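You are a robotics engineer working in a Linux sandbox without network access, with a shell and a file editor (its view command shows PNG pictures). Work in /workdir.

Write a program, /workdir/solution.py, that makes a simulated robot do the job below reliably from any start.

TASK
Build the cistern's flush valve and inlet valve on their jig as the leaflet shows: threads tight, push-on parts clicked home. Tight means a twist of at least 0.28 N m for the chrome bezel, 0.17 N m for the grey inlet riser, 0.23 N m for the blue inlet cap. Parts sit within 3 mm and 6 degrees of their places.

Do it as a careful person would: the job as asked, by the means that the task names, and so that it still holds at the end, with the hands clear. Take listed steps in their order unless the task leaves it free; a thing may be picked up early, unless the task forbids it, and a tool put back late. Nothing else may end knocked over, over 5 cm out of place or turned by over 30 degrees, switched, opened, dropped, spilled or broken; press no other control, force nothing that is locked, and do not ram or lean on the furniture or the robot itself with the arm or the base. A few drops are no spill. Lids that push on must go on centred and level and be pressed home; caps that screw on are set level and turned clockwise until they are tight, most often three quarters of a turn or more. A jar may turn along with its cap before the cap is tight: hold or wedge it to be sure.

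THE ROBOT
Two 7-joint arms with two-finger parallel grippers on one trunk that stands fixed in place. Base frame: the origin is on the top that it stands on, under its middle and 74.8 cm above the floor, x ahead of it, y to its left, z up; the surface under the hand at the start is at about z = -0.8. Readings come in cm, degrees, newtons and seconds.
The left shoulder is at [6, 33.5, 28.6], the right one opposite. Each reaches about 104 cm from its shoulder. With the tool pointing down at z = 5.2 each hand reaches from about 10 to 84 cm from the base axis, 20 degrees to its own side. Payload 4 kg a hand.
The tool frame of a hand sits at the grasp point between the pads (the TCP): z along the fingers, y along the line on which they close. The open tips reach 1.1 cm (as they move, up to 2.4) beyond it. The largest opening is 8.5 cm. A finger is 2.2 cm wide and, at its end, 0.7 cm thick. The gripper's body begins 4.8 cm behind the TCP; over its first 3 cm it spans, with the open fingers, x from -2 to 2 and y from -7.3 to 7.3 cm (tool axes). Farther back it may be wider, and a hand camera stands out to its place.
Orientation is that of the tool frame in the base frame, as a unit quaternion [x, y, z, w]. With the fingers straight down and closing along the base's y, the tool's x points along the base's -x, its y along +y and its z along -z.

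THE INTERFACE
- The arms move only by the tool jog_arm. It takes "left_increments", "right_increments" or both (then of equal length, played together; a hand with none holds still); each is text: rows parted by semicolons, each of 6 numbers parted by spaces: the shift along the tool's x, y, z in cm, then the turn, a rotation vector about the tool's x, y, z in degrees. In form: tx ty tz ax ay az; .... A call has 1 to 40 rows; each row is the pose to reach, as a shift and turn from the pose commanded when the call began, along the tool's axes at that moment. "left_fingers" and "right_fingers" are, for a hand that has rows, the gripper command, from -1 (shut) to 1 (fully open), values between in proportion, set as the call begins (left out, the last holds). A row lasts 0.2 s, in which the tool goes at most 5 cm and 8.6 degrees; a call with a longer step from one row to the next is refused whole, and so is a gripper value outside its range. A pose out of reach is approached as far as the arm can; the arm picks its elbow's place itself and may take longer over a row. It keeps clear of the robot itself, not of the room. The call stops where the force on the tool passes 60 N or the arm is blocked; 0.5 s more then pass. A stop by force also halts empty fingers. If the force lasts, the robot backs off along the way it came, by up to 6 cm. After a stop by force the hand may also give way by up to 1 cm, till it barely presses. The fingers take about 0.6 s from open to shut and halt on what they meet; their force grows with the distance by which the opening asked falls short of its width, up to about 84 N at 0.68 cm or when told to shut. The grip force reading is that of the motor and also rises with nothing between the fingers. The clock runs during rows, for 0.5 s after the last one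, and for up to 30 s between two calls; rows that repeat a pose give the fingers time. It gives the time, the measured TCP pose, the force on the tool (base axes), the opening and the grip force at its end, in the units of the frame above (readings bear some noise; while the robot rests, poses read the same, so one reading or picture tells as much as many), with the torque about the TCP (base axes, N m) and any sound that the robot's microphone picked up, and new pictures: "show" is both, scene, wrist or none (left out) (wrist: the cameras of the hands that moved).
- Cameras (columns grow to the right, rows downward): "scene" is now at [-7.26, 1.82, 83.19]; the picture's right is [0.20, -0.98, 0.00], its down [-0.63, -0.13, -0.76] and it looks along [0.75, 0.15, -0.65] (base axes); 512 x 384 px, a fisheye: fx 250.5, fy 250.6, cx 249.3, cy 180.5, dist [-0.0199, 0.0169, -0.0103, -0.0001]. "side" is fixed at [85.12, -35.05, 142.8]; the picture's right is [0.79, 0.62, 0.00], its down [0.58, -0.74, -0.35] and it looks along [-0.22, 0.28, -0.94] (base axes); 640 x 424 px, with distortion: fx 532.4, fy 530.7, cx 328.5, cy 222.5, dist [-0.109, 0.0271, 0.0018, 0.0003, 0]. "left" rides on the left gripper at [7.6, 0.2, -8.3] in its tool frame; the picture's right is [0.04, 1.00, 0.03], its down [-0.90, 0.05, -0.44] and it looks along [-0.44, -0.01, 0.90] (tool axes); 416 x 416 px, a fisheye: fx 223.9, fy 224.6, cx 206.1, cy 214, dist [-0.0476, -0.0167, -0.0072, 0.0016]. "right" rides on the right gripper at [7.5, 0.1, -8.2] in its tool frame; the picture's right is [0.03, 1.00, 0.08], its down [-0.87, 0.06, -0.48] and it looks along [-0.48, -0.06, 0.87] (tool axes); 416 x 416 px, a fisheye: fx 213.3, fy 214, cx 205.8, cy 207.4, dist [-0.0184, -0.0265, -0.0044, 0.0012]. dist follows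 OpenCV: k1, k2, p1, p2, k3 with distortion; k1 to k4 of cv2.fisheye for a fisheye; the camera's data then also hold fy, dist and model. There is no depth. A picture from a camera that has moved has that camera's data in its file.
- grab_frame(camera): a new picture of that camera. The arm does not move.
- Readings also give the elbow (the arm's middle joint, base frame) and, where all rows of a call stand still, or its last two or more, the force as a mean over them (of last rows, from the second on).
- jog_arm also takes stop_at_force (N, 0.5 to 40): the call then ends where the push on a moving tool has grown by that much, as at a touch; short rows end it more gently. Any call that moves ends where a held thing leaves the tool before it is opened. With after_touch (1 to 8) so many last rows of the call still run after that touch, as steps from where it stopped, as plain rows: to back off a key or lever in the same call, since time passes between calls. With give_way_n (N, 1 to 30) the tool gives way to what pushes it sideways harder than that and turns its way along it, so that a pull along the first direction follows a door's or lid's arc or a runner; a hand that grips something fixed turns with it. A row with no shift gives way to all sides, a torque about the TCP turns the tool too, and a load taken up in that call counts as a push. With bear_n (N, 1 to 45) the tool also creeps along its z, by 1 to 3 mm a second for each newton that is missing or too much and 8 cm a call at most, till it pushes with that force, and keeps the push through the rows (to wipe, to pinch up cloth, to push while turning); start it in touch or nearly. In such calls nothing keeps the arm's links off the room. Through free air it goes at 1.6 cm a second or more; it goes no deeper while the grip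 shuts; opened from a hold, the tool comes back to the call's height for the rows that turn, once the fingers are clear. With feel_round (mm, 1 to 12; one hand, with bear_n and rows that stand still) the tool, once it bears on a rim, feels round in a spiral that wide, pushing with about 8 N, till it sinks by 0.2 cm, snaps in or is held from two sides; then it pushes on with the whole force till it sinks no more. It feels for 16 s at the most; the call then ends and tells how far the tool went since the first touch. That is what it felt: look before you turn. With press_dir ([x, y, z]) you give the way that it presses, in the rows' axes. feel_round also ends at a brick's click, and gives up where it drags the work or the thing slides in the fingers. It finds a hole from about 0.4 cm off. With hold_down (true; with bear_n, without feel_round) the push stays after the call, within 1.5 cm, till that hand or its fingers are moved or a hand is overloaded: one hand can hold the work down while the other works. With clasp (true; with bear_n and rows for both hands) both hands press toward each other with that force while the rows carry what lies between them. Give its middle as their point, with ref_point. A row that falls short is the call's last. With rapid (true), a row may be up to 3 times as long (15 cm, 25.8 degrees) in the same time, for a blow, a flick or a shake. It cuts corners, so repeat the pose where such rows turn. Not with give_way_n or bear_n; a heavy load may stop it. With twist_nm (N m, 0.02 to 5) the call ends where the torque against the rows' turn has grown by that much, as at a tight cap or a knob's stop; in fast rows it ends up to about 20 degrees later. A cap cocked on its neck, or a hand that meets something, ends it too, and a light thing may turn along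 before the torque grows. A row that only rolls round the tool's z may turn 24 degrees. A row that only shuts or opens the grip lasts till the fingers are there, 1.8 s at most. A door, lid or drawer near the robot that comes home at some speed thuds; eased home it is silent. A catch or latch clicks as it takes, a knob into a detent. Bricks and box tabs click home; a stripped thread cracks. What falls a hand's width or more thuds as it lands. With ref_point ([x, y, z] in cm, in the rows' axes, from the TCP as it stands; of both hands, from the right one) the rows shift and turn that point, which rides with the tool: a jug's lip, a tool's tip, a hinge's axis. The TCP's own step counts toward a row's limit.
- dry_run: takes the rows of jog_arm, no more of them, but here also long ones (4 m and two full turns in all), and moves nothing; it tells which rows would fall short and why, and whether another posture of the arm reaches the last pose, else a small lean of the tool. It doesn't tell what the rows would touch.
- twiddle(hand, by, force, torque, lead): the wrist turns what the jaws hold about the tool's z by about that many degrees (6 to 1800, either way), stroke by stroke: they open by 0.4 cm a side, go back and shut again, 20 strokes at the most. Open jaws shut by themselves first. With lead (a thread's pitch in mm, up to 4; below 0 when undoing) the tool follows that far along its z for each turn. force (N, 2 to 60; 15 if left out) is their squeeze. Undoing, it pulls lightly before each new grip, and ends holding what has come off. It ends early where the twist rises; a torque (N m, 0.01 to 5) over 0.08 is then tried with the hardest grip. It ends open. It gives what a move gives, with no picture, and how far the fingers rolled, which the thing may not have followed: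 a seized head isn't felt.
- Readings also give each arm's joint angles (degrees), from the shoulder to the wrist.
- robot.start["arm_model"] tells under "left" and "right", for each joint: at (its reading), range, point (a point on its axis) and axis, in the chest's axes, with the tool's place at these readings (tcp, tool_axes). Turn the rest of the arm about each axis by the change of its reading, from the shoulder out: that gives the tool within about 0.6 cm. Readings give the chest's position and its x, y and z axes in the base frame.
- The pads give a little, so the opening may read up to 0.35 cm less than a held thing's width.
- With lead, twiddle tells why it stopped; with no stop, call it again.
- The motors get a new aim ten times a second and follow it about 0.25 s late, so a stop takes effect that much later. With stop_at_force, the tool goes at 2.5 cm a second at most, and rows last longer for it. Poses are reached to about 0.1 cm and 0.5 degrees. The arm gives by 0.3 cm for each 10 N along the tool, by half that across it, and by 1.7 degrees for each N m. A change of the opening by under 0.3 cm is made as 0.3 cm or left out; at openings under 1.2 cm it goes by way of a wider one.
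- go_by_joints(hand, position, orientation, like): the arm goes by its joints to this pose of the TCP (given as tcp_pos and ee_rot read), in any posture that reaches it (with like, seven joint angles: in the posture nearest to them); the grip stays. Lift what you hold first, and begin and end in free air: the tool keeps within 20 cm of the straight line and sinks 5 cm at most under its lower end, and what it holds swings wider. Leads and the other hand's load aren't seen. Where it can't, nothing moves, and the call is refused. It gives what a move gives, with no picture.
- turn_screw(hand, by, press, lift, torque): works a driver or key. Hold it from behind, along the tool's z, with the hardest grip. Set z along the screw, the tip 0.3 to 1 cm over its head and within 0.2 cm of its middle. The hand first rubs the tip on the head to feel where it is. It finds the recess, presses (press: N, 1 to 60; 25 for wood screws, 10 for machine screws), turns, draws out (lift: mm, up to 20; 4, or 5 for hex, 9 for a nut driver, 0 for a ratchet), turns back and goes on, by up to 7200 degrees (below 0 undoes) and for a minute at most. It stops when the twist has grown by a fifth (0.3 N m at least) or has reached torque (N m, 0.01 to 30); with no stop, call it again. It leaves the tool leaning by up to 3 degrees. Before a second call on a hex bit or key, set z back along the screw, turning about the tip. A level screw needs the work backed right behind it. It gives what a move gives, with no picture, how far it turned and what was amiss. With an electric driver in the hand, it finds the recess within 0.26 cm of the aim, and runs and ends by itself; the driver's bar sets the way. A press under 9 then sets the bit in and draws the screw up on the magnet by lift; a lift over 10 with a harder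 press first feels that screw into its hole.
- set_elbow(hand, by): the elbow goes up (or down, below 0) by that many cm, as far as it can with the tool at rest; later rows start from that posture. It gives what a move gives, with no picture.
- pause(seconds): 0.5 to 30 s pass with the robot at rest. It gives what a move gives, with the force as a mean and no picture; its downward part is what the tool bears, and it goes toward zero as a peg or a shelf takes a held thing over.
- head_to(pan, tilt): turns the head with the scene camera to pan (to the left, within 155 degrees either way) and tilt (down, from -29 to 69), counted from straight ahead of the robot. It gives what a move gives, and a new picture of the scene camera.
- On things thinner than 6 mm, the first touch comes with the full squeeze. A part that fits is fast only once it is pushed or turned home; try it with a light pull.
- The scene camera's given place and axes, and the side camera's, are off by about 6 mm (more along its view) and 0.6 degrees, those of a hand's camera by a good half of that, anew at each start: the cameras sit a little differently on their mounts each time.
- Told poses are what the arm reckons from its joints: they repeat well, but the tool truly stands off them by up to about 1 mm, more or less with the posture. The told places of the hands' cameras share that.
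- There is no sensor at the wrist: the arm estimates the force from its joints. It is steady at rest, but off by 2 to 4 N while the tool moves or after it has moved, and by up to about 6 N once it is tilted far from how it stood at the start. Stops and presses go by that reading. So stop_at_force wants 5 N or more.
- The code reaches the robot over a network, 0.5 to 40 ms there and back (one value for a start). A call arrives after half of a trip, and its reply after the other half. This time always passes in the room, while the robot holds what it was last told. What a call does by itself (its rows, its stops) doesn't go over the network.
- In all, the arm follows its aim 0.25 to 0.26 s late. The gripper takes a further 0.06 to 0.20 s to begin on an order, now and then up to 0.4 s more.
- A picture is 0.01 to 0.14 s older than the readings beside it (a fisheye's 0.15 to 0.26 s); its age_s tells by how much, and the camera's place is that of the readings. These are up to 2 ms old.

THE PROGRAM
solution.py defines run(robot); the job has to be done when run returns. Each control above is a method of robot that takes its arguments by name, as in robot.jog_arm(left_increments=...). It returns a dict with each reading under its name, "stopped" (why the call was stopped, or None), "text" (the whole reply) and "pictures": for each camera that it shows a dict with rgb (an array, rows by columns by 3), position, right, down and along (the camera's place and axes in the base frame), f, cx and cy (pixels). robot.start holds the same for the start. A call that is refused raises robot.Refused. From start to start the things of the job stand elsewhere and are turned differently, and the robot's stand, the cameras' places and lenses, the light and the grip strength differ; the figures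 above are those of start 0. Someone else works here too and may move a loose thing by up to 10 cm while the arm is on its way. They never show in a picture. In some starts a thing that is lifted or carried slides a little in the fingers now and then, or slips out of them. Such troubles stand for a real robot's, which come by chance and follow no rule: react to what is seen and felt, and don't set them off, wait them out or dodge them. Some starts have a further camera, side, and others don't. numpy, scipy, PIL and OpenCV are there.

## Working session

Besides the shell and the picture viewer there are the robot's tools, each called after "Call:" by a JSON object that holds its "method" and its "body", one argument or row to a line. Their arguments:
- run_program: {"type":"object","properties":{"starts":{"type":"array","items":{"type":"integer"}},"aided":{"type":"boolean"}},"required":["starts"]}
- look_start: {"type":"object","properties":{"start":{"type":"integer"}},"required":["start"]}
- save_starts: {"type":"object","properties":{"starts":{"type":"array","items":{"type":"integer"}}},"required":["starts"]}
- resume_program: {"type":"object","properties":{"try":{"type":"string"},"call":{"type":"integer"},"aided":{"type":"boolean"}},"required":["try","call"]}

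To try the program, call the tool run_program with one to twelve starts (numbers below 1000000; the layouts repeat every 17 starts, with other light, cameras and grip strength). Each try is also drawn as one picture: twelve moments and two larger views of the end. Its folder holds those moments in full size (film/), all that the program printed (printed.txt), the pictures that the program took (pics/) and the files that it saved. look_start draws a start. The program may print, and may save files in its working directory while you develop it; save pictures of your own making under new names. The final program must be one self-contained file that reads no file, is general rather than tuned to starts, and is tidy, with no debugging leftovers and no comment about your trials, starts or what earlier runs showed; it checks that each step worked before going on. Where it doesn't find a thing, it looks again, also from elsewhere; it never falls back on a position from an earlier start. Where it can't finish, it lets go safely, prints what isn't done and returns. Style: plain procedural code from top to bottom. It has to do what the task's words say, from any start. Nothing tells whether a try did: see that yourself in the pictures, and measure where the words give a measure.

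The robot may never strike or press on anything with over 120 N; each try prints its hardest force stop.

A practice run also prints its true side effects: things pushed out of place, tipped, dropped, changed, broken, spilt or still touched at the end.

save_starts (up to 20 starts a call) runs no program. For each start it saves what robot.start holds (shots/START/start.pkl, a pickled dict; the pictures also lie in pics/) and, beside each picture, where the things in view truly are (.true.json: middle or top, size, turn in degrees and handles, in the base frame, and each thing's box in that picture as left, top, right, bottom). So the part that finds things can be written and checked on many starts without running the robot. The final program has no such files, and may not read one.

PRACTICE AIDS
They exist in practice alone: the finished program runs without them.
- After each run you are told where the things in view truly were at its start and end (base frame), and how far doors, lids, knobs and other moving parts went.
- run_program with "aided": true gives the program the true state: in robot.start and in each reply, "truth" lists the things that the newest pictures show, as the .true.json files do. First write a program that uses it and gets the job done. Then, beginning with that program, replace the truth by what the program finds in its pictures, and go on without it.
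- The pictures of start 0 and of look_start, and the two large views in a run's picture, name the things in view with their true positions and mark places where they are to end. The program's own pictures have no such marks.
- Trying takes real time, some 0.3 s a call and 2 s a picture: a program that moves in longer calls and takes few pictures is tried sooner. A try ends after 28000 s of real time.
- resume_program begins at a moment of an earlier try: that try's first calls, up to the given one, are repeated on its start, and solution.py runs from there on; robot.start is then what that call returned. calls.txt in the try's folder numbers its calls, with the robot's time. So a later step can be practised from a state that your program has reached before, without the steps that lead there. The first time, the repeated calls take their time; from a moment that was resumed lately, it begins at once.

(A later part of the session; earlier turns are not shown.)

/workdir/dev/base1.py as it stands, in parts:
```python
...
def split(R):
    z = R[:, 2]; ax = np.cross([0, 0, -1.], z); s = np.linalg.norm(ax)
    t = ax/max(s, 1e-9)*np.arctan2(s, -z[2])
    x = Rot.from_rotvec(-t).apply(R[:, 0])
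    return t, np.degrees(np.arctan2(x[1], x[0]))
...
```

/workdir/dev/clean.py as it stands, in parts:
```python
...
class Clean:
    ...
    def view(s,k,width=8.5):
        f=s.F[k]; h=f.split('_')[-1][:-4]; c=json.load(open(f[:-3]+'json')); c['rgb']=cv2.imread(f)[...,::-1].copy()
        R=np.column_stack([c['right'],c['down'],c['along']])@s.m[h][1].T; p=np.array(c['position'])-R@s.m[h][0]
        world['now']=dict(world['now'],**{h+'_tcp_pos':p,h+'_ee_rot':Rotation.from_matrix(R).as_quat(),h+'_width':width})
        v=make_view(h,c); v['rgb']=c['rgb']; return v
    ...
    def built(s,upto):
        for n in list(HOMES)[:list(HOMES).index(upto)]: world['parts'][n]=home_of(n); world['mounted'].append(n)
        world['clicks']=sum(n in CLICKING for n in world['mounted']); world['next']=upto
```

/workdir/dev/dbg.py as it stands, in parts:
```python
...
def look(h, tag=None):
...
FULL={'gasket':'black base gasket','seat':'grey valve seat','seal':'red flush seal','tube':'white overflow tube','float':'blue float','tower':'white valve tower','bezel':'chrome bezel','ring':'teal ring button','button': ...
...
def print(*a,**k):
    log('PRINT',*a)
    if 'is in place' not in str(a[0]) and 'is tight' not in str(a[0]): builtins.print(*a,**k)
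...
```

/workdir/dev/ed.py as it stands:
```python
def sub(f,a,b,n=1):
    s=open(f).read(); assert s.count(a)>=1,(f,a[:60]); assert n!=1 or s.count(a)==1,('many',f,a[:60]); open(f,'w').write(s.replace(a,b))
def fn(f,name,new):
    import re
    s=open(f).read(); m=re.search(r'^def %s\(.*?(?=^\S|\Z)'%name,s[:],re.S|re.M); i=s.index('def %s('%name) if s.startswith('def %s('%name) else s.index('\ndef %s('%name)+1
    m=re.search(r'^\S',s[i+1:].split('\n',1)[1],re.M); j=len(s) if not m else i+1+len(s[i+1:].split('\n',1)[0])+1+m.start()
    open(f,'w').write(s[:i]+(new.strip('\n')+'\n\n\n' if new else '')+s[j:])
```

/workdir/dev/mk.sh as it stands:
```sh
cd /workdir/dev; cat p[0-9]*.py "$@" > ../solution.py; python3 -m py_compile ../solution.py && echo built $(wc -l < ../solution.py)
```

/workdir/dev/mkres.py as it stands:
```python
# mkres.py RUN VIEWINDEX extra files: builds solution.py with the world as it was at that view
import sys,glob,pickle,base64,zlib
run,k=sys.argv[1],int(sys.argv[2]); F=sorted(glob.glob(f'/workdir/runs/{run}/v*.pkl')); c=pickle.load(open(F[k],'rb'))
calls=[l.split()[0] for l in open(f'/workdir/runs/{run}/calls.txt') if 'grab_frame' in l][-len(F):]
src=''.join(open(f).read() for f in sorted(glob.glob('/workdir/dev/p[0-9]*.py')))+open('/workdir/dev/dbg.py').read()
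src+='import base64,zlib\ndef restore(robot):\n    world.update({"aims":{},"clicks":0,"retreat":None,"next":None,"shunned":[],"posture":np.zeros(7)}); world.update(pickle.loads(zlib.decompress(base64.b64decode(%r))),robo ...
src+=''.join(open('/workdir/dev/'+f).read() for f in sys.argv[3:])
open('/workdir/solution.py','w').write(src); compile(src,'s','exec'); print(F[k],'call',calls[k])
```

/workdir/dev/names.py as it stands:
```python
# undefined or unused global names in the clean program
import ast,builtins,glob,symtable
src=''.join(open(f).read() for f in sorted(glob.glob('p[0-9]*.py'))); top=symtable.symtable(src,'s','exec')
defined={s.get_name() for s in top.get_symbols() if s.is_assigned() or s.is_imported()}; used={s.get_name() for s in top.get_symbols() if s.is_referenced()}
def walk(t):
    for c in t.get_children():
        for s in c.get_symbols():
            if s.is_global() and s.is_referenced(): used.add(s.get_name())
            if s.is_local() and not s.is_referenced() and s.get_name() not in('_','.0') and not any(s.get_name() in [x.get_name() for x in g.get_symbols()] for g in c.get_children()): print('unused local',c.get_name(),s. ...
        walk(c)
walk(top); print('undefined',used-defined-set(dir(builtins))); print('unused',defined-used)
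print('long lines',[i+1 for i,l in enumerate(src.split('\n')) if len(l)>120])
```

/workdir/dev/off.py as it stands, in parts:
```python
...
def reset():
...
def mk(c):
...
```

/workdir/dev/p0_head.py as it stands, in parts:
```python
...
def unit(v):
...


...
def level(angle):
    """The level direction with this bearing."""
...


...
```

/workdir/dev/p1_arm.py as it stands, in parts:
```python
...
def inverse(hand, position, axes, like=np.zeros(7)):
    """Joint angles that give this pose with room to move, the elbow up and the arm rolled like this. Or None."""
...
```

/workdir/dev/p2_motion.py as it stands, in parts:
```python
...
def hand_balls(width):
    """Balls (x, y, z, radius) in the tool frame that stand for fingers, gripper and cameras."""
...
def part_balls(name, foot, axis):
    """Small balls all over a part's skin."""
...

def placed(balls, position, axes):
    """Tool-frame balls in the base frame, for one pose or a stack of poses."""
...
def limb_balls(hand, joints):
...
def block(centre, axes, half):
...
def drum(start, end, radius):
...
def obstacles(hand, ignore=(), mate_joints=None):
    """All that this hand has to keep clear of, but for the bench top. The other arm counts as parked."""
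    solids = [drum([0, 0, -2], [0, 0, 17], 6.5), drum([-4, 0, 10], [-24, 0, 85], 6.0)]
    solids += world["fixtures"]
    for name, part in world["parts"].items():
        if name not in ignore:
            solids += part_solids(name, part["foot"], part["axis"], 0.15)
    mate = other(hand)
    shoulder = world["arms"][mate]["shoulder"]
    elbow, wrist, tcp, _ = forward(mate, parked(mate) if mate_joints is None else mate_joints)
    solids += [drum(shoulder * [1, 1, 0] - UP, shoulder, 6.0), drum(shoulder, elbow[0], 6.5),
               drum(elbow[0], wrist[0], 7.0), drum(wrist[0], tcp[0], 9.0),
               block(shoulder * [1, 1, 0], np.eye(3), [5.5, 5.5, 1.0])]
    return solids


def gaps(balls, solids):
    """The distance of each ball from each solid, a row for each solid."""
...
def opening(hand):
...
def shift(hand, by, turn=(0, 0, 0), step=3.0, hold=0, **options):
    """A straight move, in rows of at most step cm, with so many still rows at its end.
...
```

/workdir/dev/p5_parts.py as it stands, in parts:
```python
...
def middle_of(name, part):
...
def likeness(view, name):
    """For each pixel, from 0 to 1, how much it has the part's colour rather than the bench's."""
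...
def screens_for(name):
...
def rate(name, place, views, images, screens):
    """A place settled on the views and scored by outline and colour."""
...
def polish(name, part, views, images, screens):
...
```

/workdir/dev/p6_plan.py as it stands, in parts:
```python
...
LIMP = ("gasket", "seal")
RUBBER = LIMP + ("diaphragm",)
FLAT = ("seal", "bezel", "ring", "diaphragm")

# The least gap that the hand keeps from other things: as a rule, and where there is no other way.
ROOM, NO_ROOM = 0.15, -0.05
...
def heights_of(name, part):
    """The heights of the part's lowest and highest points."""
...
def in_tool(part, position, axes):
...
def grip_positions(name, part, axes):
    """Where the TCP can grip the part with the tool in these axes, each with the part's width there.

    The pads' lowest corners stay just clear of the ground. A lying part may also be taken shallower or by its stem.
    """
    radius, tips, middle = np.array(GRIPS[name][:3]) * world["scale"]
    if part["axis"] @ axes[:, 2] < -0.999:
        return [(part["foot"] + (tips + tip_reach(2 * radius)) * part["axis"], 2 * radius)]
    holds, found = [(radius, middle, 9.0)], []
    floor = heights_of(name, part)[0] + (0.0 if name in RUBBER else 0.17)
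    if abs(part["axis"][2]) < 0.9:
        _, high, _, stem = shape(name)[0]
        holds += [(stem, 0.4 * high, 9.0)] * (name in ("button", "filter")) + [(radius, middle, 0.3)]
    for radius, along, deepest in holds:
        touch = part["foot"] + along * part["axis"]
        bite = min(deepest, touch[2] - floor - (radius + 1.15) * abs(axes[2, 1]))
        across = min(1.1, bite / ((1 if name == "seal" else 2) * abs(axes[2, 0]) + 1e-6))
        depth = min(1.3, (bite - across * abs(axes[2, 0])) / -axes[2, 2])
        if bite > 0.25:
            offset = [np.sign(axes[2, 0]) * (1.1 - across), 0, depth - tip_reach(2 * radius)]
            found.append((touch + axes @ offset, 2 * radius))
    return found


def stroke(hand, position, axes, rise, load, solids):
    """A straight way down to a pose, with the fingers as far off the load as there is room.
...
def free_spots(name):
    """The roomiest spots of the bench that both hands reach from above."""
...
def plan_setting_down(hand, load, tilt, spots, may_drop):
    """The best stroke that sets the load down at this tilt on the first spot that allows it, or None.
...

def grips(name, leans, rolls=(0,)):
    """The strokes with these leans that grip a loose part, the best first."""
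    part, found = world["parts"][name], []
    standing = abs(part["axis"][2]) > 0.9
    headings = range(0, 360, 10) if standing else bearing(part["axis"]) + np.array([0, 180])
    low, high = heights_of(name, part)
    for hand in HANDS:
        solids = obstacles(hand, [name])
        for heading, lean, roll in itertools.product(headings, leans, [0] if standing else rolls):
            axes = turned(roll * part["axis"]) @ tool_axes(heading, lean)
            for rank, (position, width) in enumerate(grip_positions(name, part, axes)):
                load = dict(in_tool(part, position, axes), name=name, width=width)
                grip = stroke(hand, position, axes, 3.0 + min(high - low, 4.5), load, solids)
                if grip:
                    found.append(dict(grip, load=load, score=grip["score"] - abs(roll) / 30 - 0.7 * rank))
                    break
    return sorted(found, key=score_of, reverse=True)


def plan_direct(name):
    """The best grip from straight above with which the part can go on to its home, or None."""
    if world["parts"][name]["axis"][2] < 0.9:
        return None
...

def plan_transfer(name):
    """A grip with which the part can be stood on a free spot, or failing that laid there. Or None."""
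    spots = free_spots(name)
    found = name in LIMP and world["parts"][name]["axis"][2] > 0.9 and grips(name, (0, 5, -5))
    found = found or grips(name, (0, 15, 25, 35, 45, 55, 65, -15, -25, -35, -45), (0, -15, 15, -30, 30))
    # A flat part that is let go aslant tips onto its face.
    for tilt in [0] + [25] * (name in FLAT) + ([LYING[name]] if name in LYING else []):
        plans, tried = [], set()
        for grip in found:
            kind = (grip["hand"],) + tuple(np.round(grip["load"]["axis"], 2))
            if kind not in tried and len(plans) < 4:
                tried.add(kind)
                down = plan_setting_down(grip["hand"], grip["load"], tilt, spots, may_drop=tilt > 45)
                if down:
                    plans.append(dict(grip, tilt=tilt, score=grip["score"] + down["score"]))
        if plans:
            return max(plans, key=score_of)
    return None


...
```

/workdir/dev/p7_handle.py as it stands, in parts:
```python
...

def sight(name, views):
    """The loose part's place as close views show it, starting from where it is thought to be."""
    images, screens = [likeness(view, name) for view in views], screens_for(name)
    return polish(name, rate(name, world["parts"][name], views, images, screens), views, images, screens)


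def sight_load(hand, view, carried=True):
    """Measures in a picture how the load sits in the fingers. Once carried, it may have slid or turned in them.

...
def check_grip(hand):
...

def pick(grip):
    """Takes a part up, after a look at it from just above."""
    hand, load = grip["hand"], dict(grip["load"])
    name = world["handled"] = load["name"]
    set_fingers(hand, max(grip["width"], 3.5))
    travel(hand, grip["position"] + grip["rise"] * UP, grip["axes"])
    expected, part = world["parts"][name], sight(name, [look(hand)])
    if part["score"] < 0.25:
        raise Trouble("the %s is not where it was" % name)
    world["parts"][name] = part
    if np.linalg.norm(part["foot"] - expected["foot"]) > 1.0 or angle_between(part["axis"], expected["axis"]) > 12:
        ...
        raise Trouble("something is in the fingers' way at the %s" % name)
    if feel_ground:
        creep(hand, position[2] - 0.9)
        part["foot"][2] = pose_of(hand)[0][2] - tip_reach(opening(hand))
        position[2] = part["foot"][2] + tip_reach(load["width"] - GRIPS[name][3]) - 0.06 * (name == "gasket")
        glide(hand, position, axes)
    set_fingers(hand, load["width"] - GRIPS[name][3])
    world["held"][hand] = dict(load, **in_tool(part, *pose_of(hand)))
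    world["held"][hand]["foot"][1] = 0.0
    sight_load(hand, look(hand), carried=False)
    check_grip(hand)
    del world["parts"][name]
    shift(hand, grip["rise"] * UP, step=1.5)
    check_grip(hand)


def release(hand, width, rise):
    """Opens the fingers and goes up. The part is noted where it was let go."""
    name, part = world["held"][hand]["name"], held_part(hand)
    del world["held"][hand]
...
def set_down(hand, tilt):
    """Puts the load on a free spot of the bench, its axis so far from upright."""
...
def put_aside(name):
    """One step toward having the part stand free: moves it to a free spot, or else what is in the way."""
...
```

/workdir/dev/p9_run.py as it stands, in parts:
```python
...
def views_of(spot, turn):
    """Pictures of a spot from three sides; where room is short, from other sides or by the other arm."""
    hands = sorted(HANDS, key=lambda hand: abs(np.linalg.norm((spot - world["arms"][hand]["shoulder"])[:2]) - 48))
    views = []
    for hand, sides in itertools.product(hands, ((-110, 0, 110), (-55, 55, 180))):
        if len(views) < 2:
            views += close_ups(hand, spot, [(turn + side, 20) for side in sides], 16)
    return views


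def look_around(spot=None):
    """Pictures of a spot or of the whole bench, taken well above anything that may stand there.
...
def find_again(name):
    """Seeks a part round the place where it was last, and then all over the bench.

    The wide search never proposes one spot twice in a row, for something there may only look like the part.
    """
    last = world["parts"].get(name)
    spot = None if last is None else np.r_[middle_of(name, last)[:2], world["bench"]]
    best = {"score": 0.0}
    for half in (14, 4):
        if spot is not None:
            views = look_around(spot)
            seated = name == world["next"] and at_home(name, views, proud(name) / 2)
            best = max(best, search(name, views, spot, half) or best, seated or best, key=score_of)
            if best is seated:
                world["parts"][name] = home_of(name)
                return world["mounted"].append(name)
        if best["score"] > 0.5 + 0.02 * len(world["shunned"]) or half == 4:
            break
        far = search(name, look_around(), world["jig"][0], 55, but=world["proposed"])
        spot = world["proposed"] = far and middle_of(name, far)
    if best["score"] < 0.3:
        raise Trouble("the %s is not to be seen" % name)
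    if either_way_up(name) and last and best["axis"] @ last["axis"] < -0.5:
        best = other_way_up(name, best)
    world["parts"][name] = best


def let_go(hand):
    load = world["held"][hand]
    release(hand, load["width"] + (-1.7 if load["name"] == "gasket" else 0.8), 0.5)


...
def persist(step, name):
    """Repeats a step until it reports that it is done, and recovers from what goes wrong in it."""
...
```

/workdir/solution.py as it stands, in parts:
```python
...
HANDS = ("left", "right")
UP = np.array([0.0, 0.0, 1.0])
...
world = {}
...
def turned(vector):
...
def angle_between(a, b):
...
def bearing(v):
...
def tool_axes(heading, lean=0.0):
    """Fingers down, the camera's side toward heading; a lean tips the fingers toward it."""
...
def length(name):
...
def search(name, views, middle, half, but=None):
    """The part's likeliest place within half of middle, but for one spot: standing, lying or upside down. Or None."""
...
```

View /tmp/t.png

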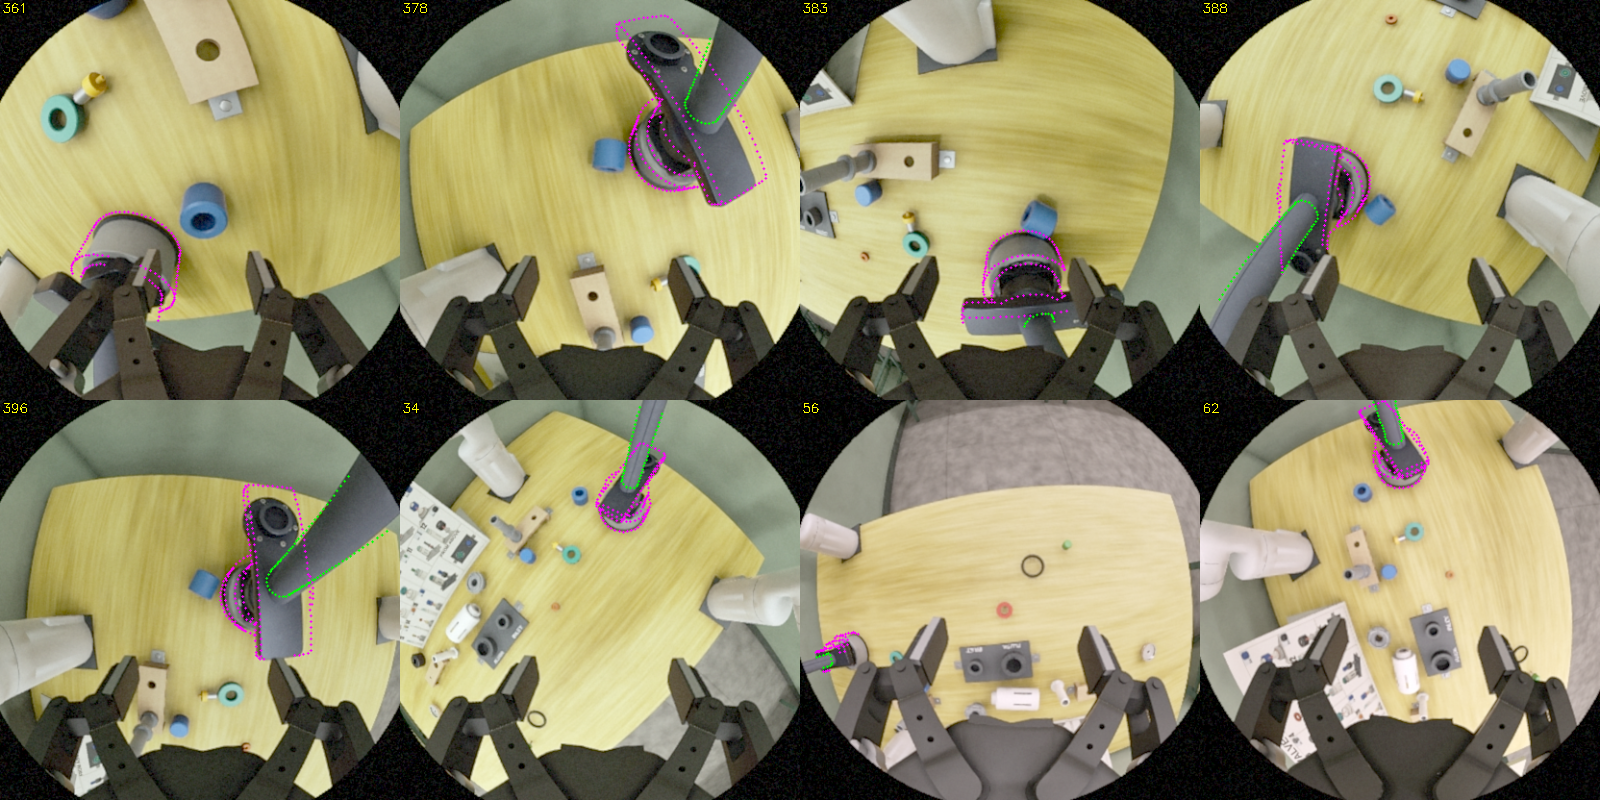

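```bash
cd /workdir/dev && export OMP_NUM_THREADS=1 OPENBLAS_NUM_THREADS=1 && mkdir -p bak67 && cp p[0-9]*.py ../solution.py bak67/ && python3 - <<'E'
from ed import *
sub('p2_motion.py','''    solids = [drum([0, 0, -2], [0, 0, 17], 6.5), drum([-4, 0, 10], [-24, 0, 85], 6.0)]
    solids += world["fixtures"]
''','''    head_post = [drum([0, 0, -2], [0, 0, 8], 5.9), block([-2.5, 0, 9.5], np.eye(3), [10.2, 3.4, 2.5]),
                 drum([-1, 0, 10], [-20, 0, 85], 5.0)]
    solids = head_post + world["fixtures"]
''')
sub('p6_plan.py','''FLAT = ("seal", "bezel", "ring", "diaphragm")
''','''FLAT = ("seal", "bezel", "ring", "diaphragm")
STUBBY = ("float", "ring", "cup", "cap")
''')
sub('p6_plan.py','''    The pads' lowest corners stay just clear of the ground. A lying part may also be taken shallower or by its stem.
''','''    The pads' lowest corners stay just clear of the ground.
    A lying part may also be taken shallower, by its stem or by its two ends.
''')
sub('p6_plan.py','''    if abs(part["axis"][2]) < 0.9:
        _, high''','''    if abs(part["axis"] @ axes[:, 1]) > 0.9:
        holds = [(length(name) / 2, length(name) / 2, 9.0)]
    elif abs(part["axis"][2]) < 0.9:
        _, high''')
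fn('p6_plan.py','grips','''
def grips(name, leans, rolls=(0,)):
    """The strokes with these leans that grip a loose part, the best first."""
    part, found = world["parts"][name], []
    if abs(part["axis"][2]) > 0.9:
        ways = [(heading, 0, 0.0) for heading in range(0, 360, 10)]
    else:
        ways = [(bearing(part["axis"]) + turn, roll, abs(roll) / 30) for turn in (0, 180) for roll in rolls]
        ways += [(bearing(part["axis"]) + turn, 0, 1.0) for turn in (90, 270) if name in STUBBY]
    low, high = heights_of(name, part)
    for hand in HANDS:
        solids = obstacles(hand, [name])
        for (heading, roll, cost), lean in itertools.product(ways, leans):
            axes = turned(roll * part["axis"]) @ tool_axes(heading, lean)
            for rank, (position, width) in enumerate(grip_positions(name, part, axes)):
                load = dict(in_tool(part, position, axes), name=name, width=width)
                grip = stroke(hand, position, axes, 3.0 + min(high - low, 4.5), load, solids)
                if grip:
                    found.append(dict(grip, load=load, score=grip["score"] - cost - 0.7 * rank))
                    break
    return sorted(found, key=score_of, reverse=True)
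''')
sub('p7_handle.py','''    world["held"][hand]["foot"][1] = 0.0
''','''    world["held"][hand]["foot"][1] = -load["axis"][1] * load["width"] / 2
''')
sub('p9_run.py','''    release(hand, load["width"] + (-1.7 if load["name"] == "gasket" else 0.8), 0.5)''','''    width = load["width"] - 1.7 if load["name"] == "gasket" else max(load["width"], opening(hand)) + 0.8
    release(hand, width, 0.5)''')
E
cat > t_e1.py <<'E'
exec(open('/workdir/dev/clean.py').read())
def show(g): return g and (g['hand'],g['position'],'lean %.0f'%angle_between(g['axes'][:,2],-UP),g['load'],g.get('tilt'),round(g['score'],2),g['joints'])
C=Clean('067_start1067'); C.built('float')
V=[C.view(k) for k in (378,383,388)]; p=search('float',V,np.array([2,-11,-.4]),14); print(p); world['parts']['float']=p
for room in (ROOM,NO_ROOM): world['room']=room; print(show(plan_transfer('float')))
reset(); C=Clean('067_start1053'); print(world['parts']['gasket'])
for xy in ((10,-4),(9.9,-1),(9,-6),(12,0),(14,0)):
  world['parts']['gasket']['foot'][:2]=xy
  for room in (ROOM,NO_ROOM): world['room']=room; print(xy,room,len(grips('gasket',[0])),len(grips('gasket',[5,-5])),len(grips('gasket',[10,-10])), (plan_direct('gasket') or {}).get('score'))
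E
time python3 t_e1.py
```

```text
{'foot': array([-3.59, -7.28,  1.5 ]), 'axis': array([ 0.85, -0.52,  0.  ]), 'score': np.float64(0.6685761717690191)}
None
None
{'foot': array([ 9.98, -4.04, -0.74]), 'axis': array([0., 0., 1.]), 'score': np.float64(0.7511746913871818)}
(10, -4) 0.15 0 0 0 None
(10, -4) -0.05 0 0 2 None
(9.9, -1) 0.15 0 0 0 None
(9.9, -1) -0.05 0 0 0 None
(9, -6) 0.15 0 0 2 None
(9, -6) -0.05 0 0 4 None
(12, 0) 0.15 0 0 2 None
(12, 0) -0.05 0 0 8 None
(14, 0) 0.15 0 2 0 None
(14, 0) -0.05 0 4 2 None
real	1m38.371s
user	1m36.935s
sys	0m0.794s
```

```bash
cd /workdir/dev && export OMP_NUM_THREADS=1 OPENBLAS_NUM_THREADS=1 && sed -n 60,75p p1_arm.py && cat > t_e2.py <<'E'
exec(open('/workdir/dev/clean.py').read())
C=Clean('067_start1067'); C.built('float')
name='float'; part=world['parts'][name]={'foot': np.array([-3.59, -7.28,  1.5 ]), 'axis': unit(np.array([ 0.85, -0.52,  0.  ]))}
for h in HANDS:
  S=obstacles(h,[name])
  for t in (90,270,0,180):
    for lean in (0,15,25,35,45,-15,-25,-35):
      ax=tool_axes(bearing(part['axis'])+t,lean); pos,w=grip_positions(name,part,ax)[0]
      lo,hi=inverse(h,pos,ax),inverse(h,pos+7*UP,ax)
      G=gaps(placed(np.vstack([hand_balls(w),hand_balls(w+.8)]),pos+np.outer(np.linspace(0,7,8),UP),ax),S).min(1)
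      if G.min()>-0.5: print(h,t,lean,lo is not None,hi is not None,'gap %.1f'%G.min(),G.argmin(),'' if lo is None or hi is None else 'limb %.1f %d'%(gaps(limb_balls(h,[lo,hi]),S).min(),gaps(limb_balls(h,[lo,hi]),S).min(1).argmin()))
E
python3 t_e2.py
```

```text
    q = np.array([wrap(pan), lift, swivel, bend, roll, pitch, spin]) * arm["sense"]
    spare = np.array([[50, 50], [10, 10], [10, 10], [16, 4], [10, 10], [6, 6], [12, 12]])
    if np.any(q < arm["range"][:, 0] + spare[:, 0]) or np.any(q > arm["range"][:, 1] - spare[:, 1]):
        return None
    return q


left 90 35 False False gap 0.5 2 
left 90 45 False False gap 0.6 0 
left 270 -15 True True gap -0.5 2 limb -2.3 2
left 270 -25 True True gap 0.8 0 limb -2.8 2
left 270 -35 True True gap 0.7 0 limb -3.4 2
right 90 35 False False gap 0.5 2 
right 90 45 False False gap 0.6 0 
right 270 -15 False False gap -0.5 2 
right 270 -25 False False gap 0.8 0 
right 270 -35 False False gap 0.7 0 
```

```bash
cd /workdir/dev && export OMP_NUM_THREADS=1 OPENBLAS_NUM_THREADS=1 && python3 - <<'E'
from ed import *
sub('p6_plan.py','''def plan_transfer(name):
    """A grip with which the part can be stood on a free spot, or failing that laid there. Or None."""
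    spots = free_spots(name)
    found = name in LIMP and world["parts"][name]["axis"][2] > 0.9 and grips(name, (0, 5, -5))
''','''def plan_drag(name):
    """A leaning grip, with a shift along the bench to where upright fingers get at the part. Or None."""
    part, plans = world["parts"][name], []
    found, skin = grips(name, (15, 25, -15, -25)), part_balls(name, part["foot"], part["axis"])
    solids = {hand: obstacles(hand, [name]) for hand in HANDS}
    for far, way in itertools.product((4, 8), range(0, 360, 20)):
        path = np.outer(np.arange(1, far + 1), level(way))
        if gaps(placed(skin, path, np.eye(3)), solids["left"]).min() < 0:
            continue
        world["parts"][name] = dict(part, foot=part["foot"] + path[-1])
        upright = grips(name, [0])
        world["parts"][name] = part
        for grip in found[:12] if upright else ():
            hand, axes = grip["hand"], grip["axes"]
            if all(stroke(hand, grip["position"] + by, axes, grip["rise"], grip["load"], solids[hand]) for by in path):
                plans.append(dict(grip, drag=path[-1], score=grip["score"] + upright[0]["score"] - far / 20))
                break
    return max(plans, key=score_of, default=None)


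def plan_transfer(name):
    """A grip with which the part can be stood on a free spot, or failing that laid there. Or None.

    Leaning fingers cannot lift the gasket, so they drag it.
    """
    spots = free_spots(name)
    found = name in LIMP and world["parts"][name]["axis"][2] > 0.9 and grips(name, (0, 5, -5))
    if name == "gasket" and not found:
        return plan_drag(name)
''')
sub('p7_handle.py','''def pick(grip):
    """Takes a part up, after a look at it from just above."""''','''def take_hold(grip):
    """Grips a part, after a look at it from just above."""''')
sub('p7_handle.py','''    del world["parts"][name]
    shift(hand, grip["rise"] * UP, step=1.5)
    check_grip(hand)
''','''    del world["parts"][name]


def pick(grip):
    take_hold(grip)
    shift(grip["hand"], grip["rise"] * UP, step=1.5)
    check_grip(grip["hand"])
''')
sub('p7_handle.py','''    pick(grip)
    set_down(grip["hand"], grip["tilt"])
''','''    if "drag" in grip:
        take_hold(grip)
        shift(grip["hand"], grip["drag"], step=0.5)
        release(grip["hand"], grip["width"], grip["rise"])
    else:
        pick(grip)
        set_down(grip["hand"], grip["tilt"])
''')
E
cat > t_e1.py <<'E'
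exec(open('/workdir/dev/clean.py').read())
def show(g): return g and (g['hand'],'lean %.0f'%angle_between(g['axes'][:,2],-UP),g['axes'][:,2],g.get('tilt'),g.get('drag'),round(g['score'],2))
C=Clean('067_start1053')
for xy in ((10,-4),(9.9,-1),(9,-6),(12,0),(14,0),(3,9),(2,-9)):
  world['parts']['gasket']['foot'][:2]=xy; t=time.time(); print(xy,show(plan_transfer('gasket')),'%.0fs'%(time.time()-t))
E
python3 t_e1.py
cat > t_w1.py <<'E'
# weak pick sightings: would a local search overrule them?
exec(open('/workdir/dev/off.py').read())
for d in sorted(glob.glob('/workdir/runs/0[456][034]_start*')):
    F=sorted(glob.glob(d+'/v*_pick-*.pkl'))
    for f in F:
        c=pickle.load(open(f,'rb')); name=c['tag'].split('-')[1]
        if c['world']['held']: continue
        world.update(c['world']); v=mk(c); p=sight(name,[v])
        if 0.25<p['score']<0.52:
            q=search(name,[v],middle_of(name,p),3)
            print(d[-13:],os.path.basename(f),'%.2f'%p['score'],q and ('%.2f'%q['score'],'%.1f'%np.linalg.norm(middle_of(name,q)-middle_of(name,p)),'%.0f'%angle_between(q['axis'],p['axis'])),flush=True)
E
timeout 550 python3 t_w1.py > /tmp/w1.txt; wc -l /tmp/w1.txt; grep -v "'0.0', '0')" /tmp/w1.txt | tail -40; tail -1 /tmp/w1.txt
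```

```text
(10, -4) ('left', 'lean 25', array([-0.4 ,  0.14, -0.91]), None, array([ 3.06, -2.57,  0.  ]), np.float64(7.06)) 8s
(9.9, -1) ('left', 'lean 25', array([-0.42,  0.  , -0.91]), None, array([ 4.  , -6.93,  0.  ]), np.float64(6.72)) 6s
(9, -6) ('left', 'lean 25', array([-0.21,  0.37, -0.91]), None, array([ 2.  , -3.46,  0.  ]), np.float64(7.56)) 6s
(12, 0) ('left', 'lean 25', array([-0.42,  0.  , -0.91]), None, array([-1.39, -7.88,  0.  ]), np.float64(7.19)) 6s
(14, 0) ('right', 'lean 5', array([-0.09,  0.  , -1.  ]), 0, None, np.float64(6.72)) 1s
(3, 9) ('right', 'lean 15', array([ 0.09, -0.24, -0.97]), None, array([-0.69,  3.94,  0.  ]), np.float64(7.76)) 4s
(2, -9) ('left', 'lean 15', array([ 0.04,  0.25, -0.97]), None, array([ 3.06, -2.57,  0.  ]), np.float64(7.71)) 5s
20 /tmp/w1.txt
040_start1006 v113_pick-filter.pkl 0.29 ('0.29', '1.9', '102')
044_start1016 v104_pick-filter.pkl 0.36 ('0.36', '0.0', '1')
044_start1021 v033_pick-seat.pkl 0.47 ('0.72', '0.4', '1')
053_start1030 v115_pick-filter.pkl 0.50 ('0.33', '1.4', '78')
053_start1033 v121_pick-filter.pkl 0.50 ('0.49', '0.1', '4')
053_start1036 v068_pick-riser.pkl 0.51 ('0.49', '0.1', '0')
060_start1059 v083_pick-riser.pkl 0.52 ('0.51', '0.0', '0')
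```

```bash
cd /workdir/dev && export OMP_NUM_THREADS=1 OPENBLAS_NUM_THREADS=1 && python3 - <<'E'
from ed import *
fn('p7_handle.py','sight','''
def sight(name, views):
    """The loose part's place as close views show it. Where they fit poorly, it may lie on another face."""
    images, screens = [likeness(view, name) for view in views], screens_for(name)
    part = polish(name, rate(name, world["parts"][name], views, images, screens), views, images, screens)
    rival = part["score"] < 0.5 and search(name, views, middle_of(name, part), 3)
    return rival if rival and rival["score"] > max(part["score"], 0.25) + 0.2 else part
''')
sub('p9_run.py','[(turn + side, 20) for side in sides]','zip(np.add(turn, sides), (0, 20, 0))')
sub('p9_run.py','''    """Seeks a part round the place where it was last, and then all over the bench.
''','''    """Seeks a part round the place where it was last, then all over the bench, and looks at it from close by.
''')
sub('p9_run.py','''        if best["score"] > 0.5 + 0.02 * len(world["shunned"]) or half == 4:
            break
        far = search(name, look_around(), world["jig"][0], 55, but=world["proposed"])
        spot = world["proposed"] = far and middle_of(name, far)
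''','''        sure = best["score"] > 0.5 + 0.02 * len(world["shunned"])
        if half == 4 or sure and np.linalg.norm((middle_of(name, best) - spot)[:2]) < 7:
            break
        if sure:
            spot, best = middle_of(name, best), dict(best, score=0.35)
        else:
            far = search(name, look_around(), world["jig"][0], 55, but=world["proposed"])
            spot = world["proposed"] = far and middle_of(name, far)
''')
E
sh mk.sh dbg.py; python3 names.py | tail -3
cd ../runs; grep -E "^ sight (float|cup|cap|ring) " 0[3-6]*/log.txt | grep -v -E "\[ ?-?0\. +-?0\. +-?1\.\]" | cut -c1-130 | tail -12
```

```text
built 2291
undefined set()
unused {'run'}
long lines []
032_start183/log.txt: sight cap [-0.7  -0.46  0.02] [-0.26  0.97  0.  ] score 0.85
033_start194/log.txt: sight cap [-0.13 -0.05  0.  ] [0.98 0.18 0.  ] score 0.70
056_start1044/log.txt: sight cap [ 0.04  0.02 -0.01] [0.96 0.27 0.  ] score 0.68
059_start1049/log.txt: sight ring [ 0.02 -0.05 -0.  ] [ 0.98 -0.2   0.  ] score 0.30
060_start1060/log.txt: sight ring [0.06 0.2  0.  ] [ 0.7  -0.72  0.  ] score 0.67
```

```bash
cd /workdir/dev && ls ../runs/060_start1057 | grep -n "pick-gasket" ; cat > r13.py <<'E'
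_grips=grips; ENDS=[False]
def grips(*a): return [g for g in _grips(*a) if not ENDS[0] or abs(g['load']['axis'][1])>0.9 and angle_between(g['axes'][:,2],-UP)>ENDS[0]-5]
def run(robot):
    restore(robot); world['room']=ROOM
    def once(name): put_aside(name); return True
    def tell(tag,name):
        t=look(world['lasthand'],tag)['truth'].get(FULL[name]); p=world['parts'][name]
        builtins.print(tag,name,'believed',p['foot']+p['axis']*length(name)/2,p['axis'],'true',t and (t['centre'],t.get('tilt')))
    for name,lean in (('float',25),('cap',1),('cup',15)):
        try:
            g=next(g for g in grips(name,(45,-45,35,55)) if plan_setting_down(g['hand'],g['load'],90,free_spots(name),True)); pick(g); set_down(g['hand'],90); tell('laid',name)
            ENDS[0]=lean; persist(once,name); ENDS[0]=False; tell('ends',name)
            find_again(name); tell('found',name)
            persist(once,name); tell('stood',name)
        except (Trouble,StopIteration) as t: builtins.print('X',name,repr(t)); ENDS[0]=False
E
python3 mkres.py 060_start1057 $(ls ../runs/060_start1057 | grep "pick-gasket" | head -1 | cut -c2-4 | sed 's/^0*//') r13.py
```

```text
28:v020_pick-gasket.pkl
29:v021_pick-gasket.pkl
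/workdir/runs/060_start1057/v020_pick-gasket.pkl call 102
```

Call:
{"method": "resume_program", "body": {
  "try": "060_start1057",
  "call": 102,
  "aided": true
}}

```text
start 1057: the program ran to its end; ended at 622 s after 209 calls; force stops 0; side effects: the hand isn't clear of cw inlet float; picture: runs/069_start1057/film.png
truly, at the start (base frame, cm): black base gasket middle [17.8, -11.6, 0.1]; red flush seal middle [45.9, -4.0, 0.1]; white overflow tube middle [25.3, -14.3, 4.8], turned -117.0 degrees; blue float middle [58.7, 18.3, 1.5], turned 134.0 degrees; green centre button middle [30.0, -9.7, 2.9], turned 168.0 degrees; black float cup middle [23.6, 31.7, 1.7], turned -77.0 degrees; yellow inlet filter middle [53.5, -32.0, 1.3], turned -53.0 degrees; orange diaphragm middle [23.0, -16.4, 0.1], turned 75.0 degrees; grey valve seat middle [20.0, -1.5, 1.9], turned -162.0 degrees; white valve tower middle [42.9, 37.1, 2.6], turned -46.0 degrees; chrome bezel middle [25.2, 4.9, 0.8], turned -18.0 degrees; teal ring button middle [13.2, 8.8, 0.4], turned 30.0 degrees; grey inlet riser middle [44.3, -29.3, 8.2], turned -90.0 degrees; blue inlet cap middle [47.1, -45.8, 1.3], turned 73.0 degrees; leaflet middle [59.7, -7.6, 12.2], turned -95.0 degrees
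truly, at the end (base frame, cm): black base gasket middle [17.8, -11.6, 0.1]; red flush seal middle [45.9, -4.0, 0.1]; white overflow tube middle [25.3, -14.3, 4.8], turned -117.0 degrees; blue float middle [29.9, 19.0, 1.5], turned -113.0 degrees; green centre button middle [30.0, -9.7, 2.9], turned 168.0 degrees; black float cup middle [18.7, 23.6, 1.7], turned -76.0 degrees; yellow inlet filter middle [53.5, -32.0, 1.3], turned -53.0 degrees; orange diaphragm middle [23.0, -16.4, 0.1], turned 75.0 degrees; grey valve seat middle [20.0, -1.5, 1.9], turned -162.0 degrees; white valve tower middle [42.9, 37.1, 2.6], turned -46.0 degrees; chrome bezel middle [25.2, 4.9, 0.8], turned -18.0 degrees; teal ring button middle [13.2, 8.8, 0.4], turned 30.0 degrees; grey inlet riser middle [44.3, -29.3, 8.2], turned -90.0 degrees; blue inlet cap middle [32.0, -27.0, 1.3], turned -122.0 degrees
laid float believed [30.   19.    1.64] [ 0.5  -0.87  0.  ] true ([30.5, 19.2, 1.8], 90)
ends float believed [30.   19.    1.64] [ 0.86 -0.5   0.  ] true ([29.6, 18.6, 1.8], 90)
found float believed [29.7  18.59  1.65] [ 0.86 -0.51  0.  ] true ([29.6, 18.6, 1.8], 90)
stood float believed [30.   19.    1.39] [0. 0. 1.] true ([29.9, 19.0, 1.5], 0)
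laid cap believed [34.99 10.99  1.26] [-0.5  -0.87  0.  ] true ([35.7, 10.6, 1.4], 90)
ends cap believed [ 31.98 -27.     1.26] [-1.  0.  0.] true ([31.9, -26.4, 1.4], 90)
found cap believed [ 31.97 -26.35   1.26] [-1.   -0.01  0.  ] true ([31.9, -26.4, 1.4], 90)
stood cap believed [ 32.   -27.     1.24] [0. 0. 1.] true ([32.0, -27.0, 1.3], 0)
X cup Trouble('the fingers do not hold the cup')
```

```bash
cd /workdir/dev && tail -9 ../runs/069_start1057/log.txt | cut -c1-170; sh mk.sh; python3 names.py | tail -3
```

```text
   wait<look<take_hold<pick t616 r [23.82 31.44  9.44]  F [-0.7  0.5 -2.2] Tz-0.23 w 7.05 0.1 e[-3 -2  3]  
 sight cup [ 0.09 -0.09  0.01] [0. 0. 1.] score 0.69
  TRUTH cup [23.6, 31.7, 1.7] tilt 0 yaw -77.0 [-0.3, 3.6] h0.11 err [ 0.06  0.01 -0.1 ]
   glide<take_hold<pick t617 r [23.96 31.4   7.39]  F [-1.2  0.9 -2.2] Tz-0.33 w 7.05 0.1 e[ 1  3 -3]  
   glide<lower<take_hold t620 r [23.94 31.34  2.45]  F [-0.3  2.7 -0.4] Tz0.00 w 7.05 0.0 e[-1 -3  2]  
   set_fingers<take_hold<pick t621 r [23.93 31.33  2.44]  F [-0.5  2.6 -0.4] Tz0.00 w 4.25 0.1 e[-2 -4  1]  
   wait<look<take_hold<pick t622 r [23.93 31.33  2.44]  F [-0.4  2.7 -0.4] Tz0.01 w 4.25 0.1 e[-2 -4  1]  
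 load cup [-1.24  0.01  2.59] moved [0.   0.01 0.  ] [-0.  0. -0.] score 0.06
  TRUTH cup [18.7, 23.6, 1.7] tilt 0 yaw -76.0 [-0.3, 3.6] h0.11 err [ 4.93  8.09 -0.1 ]
built 2233
undefined set()
unused {'run'}
long lines []
```

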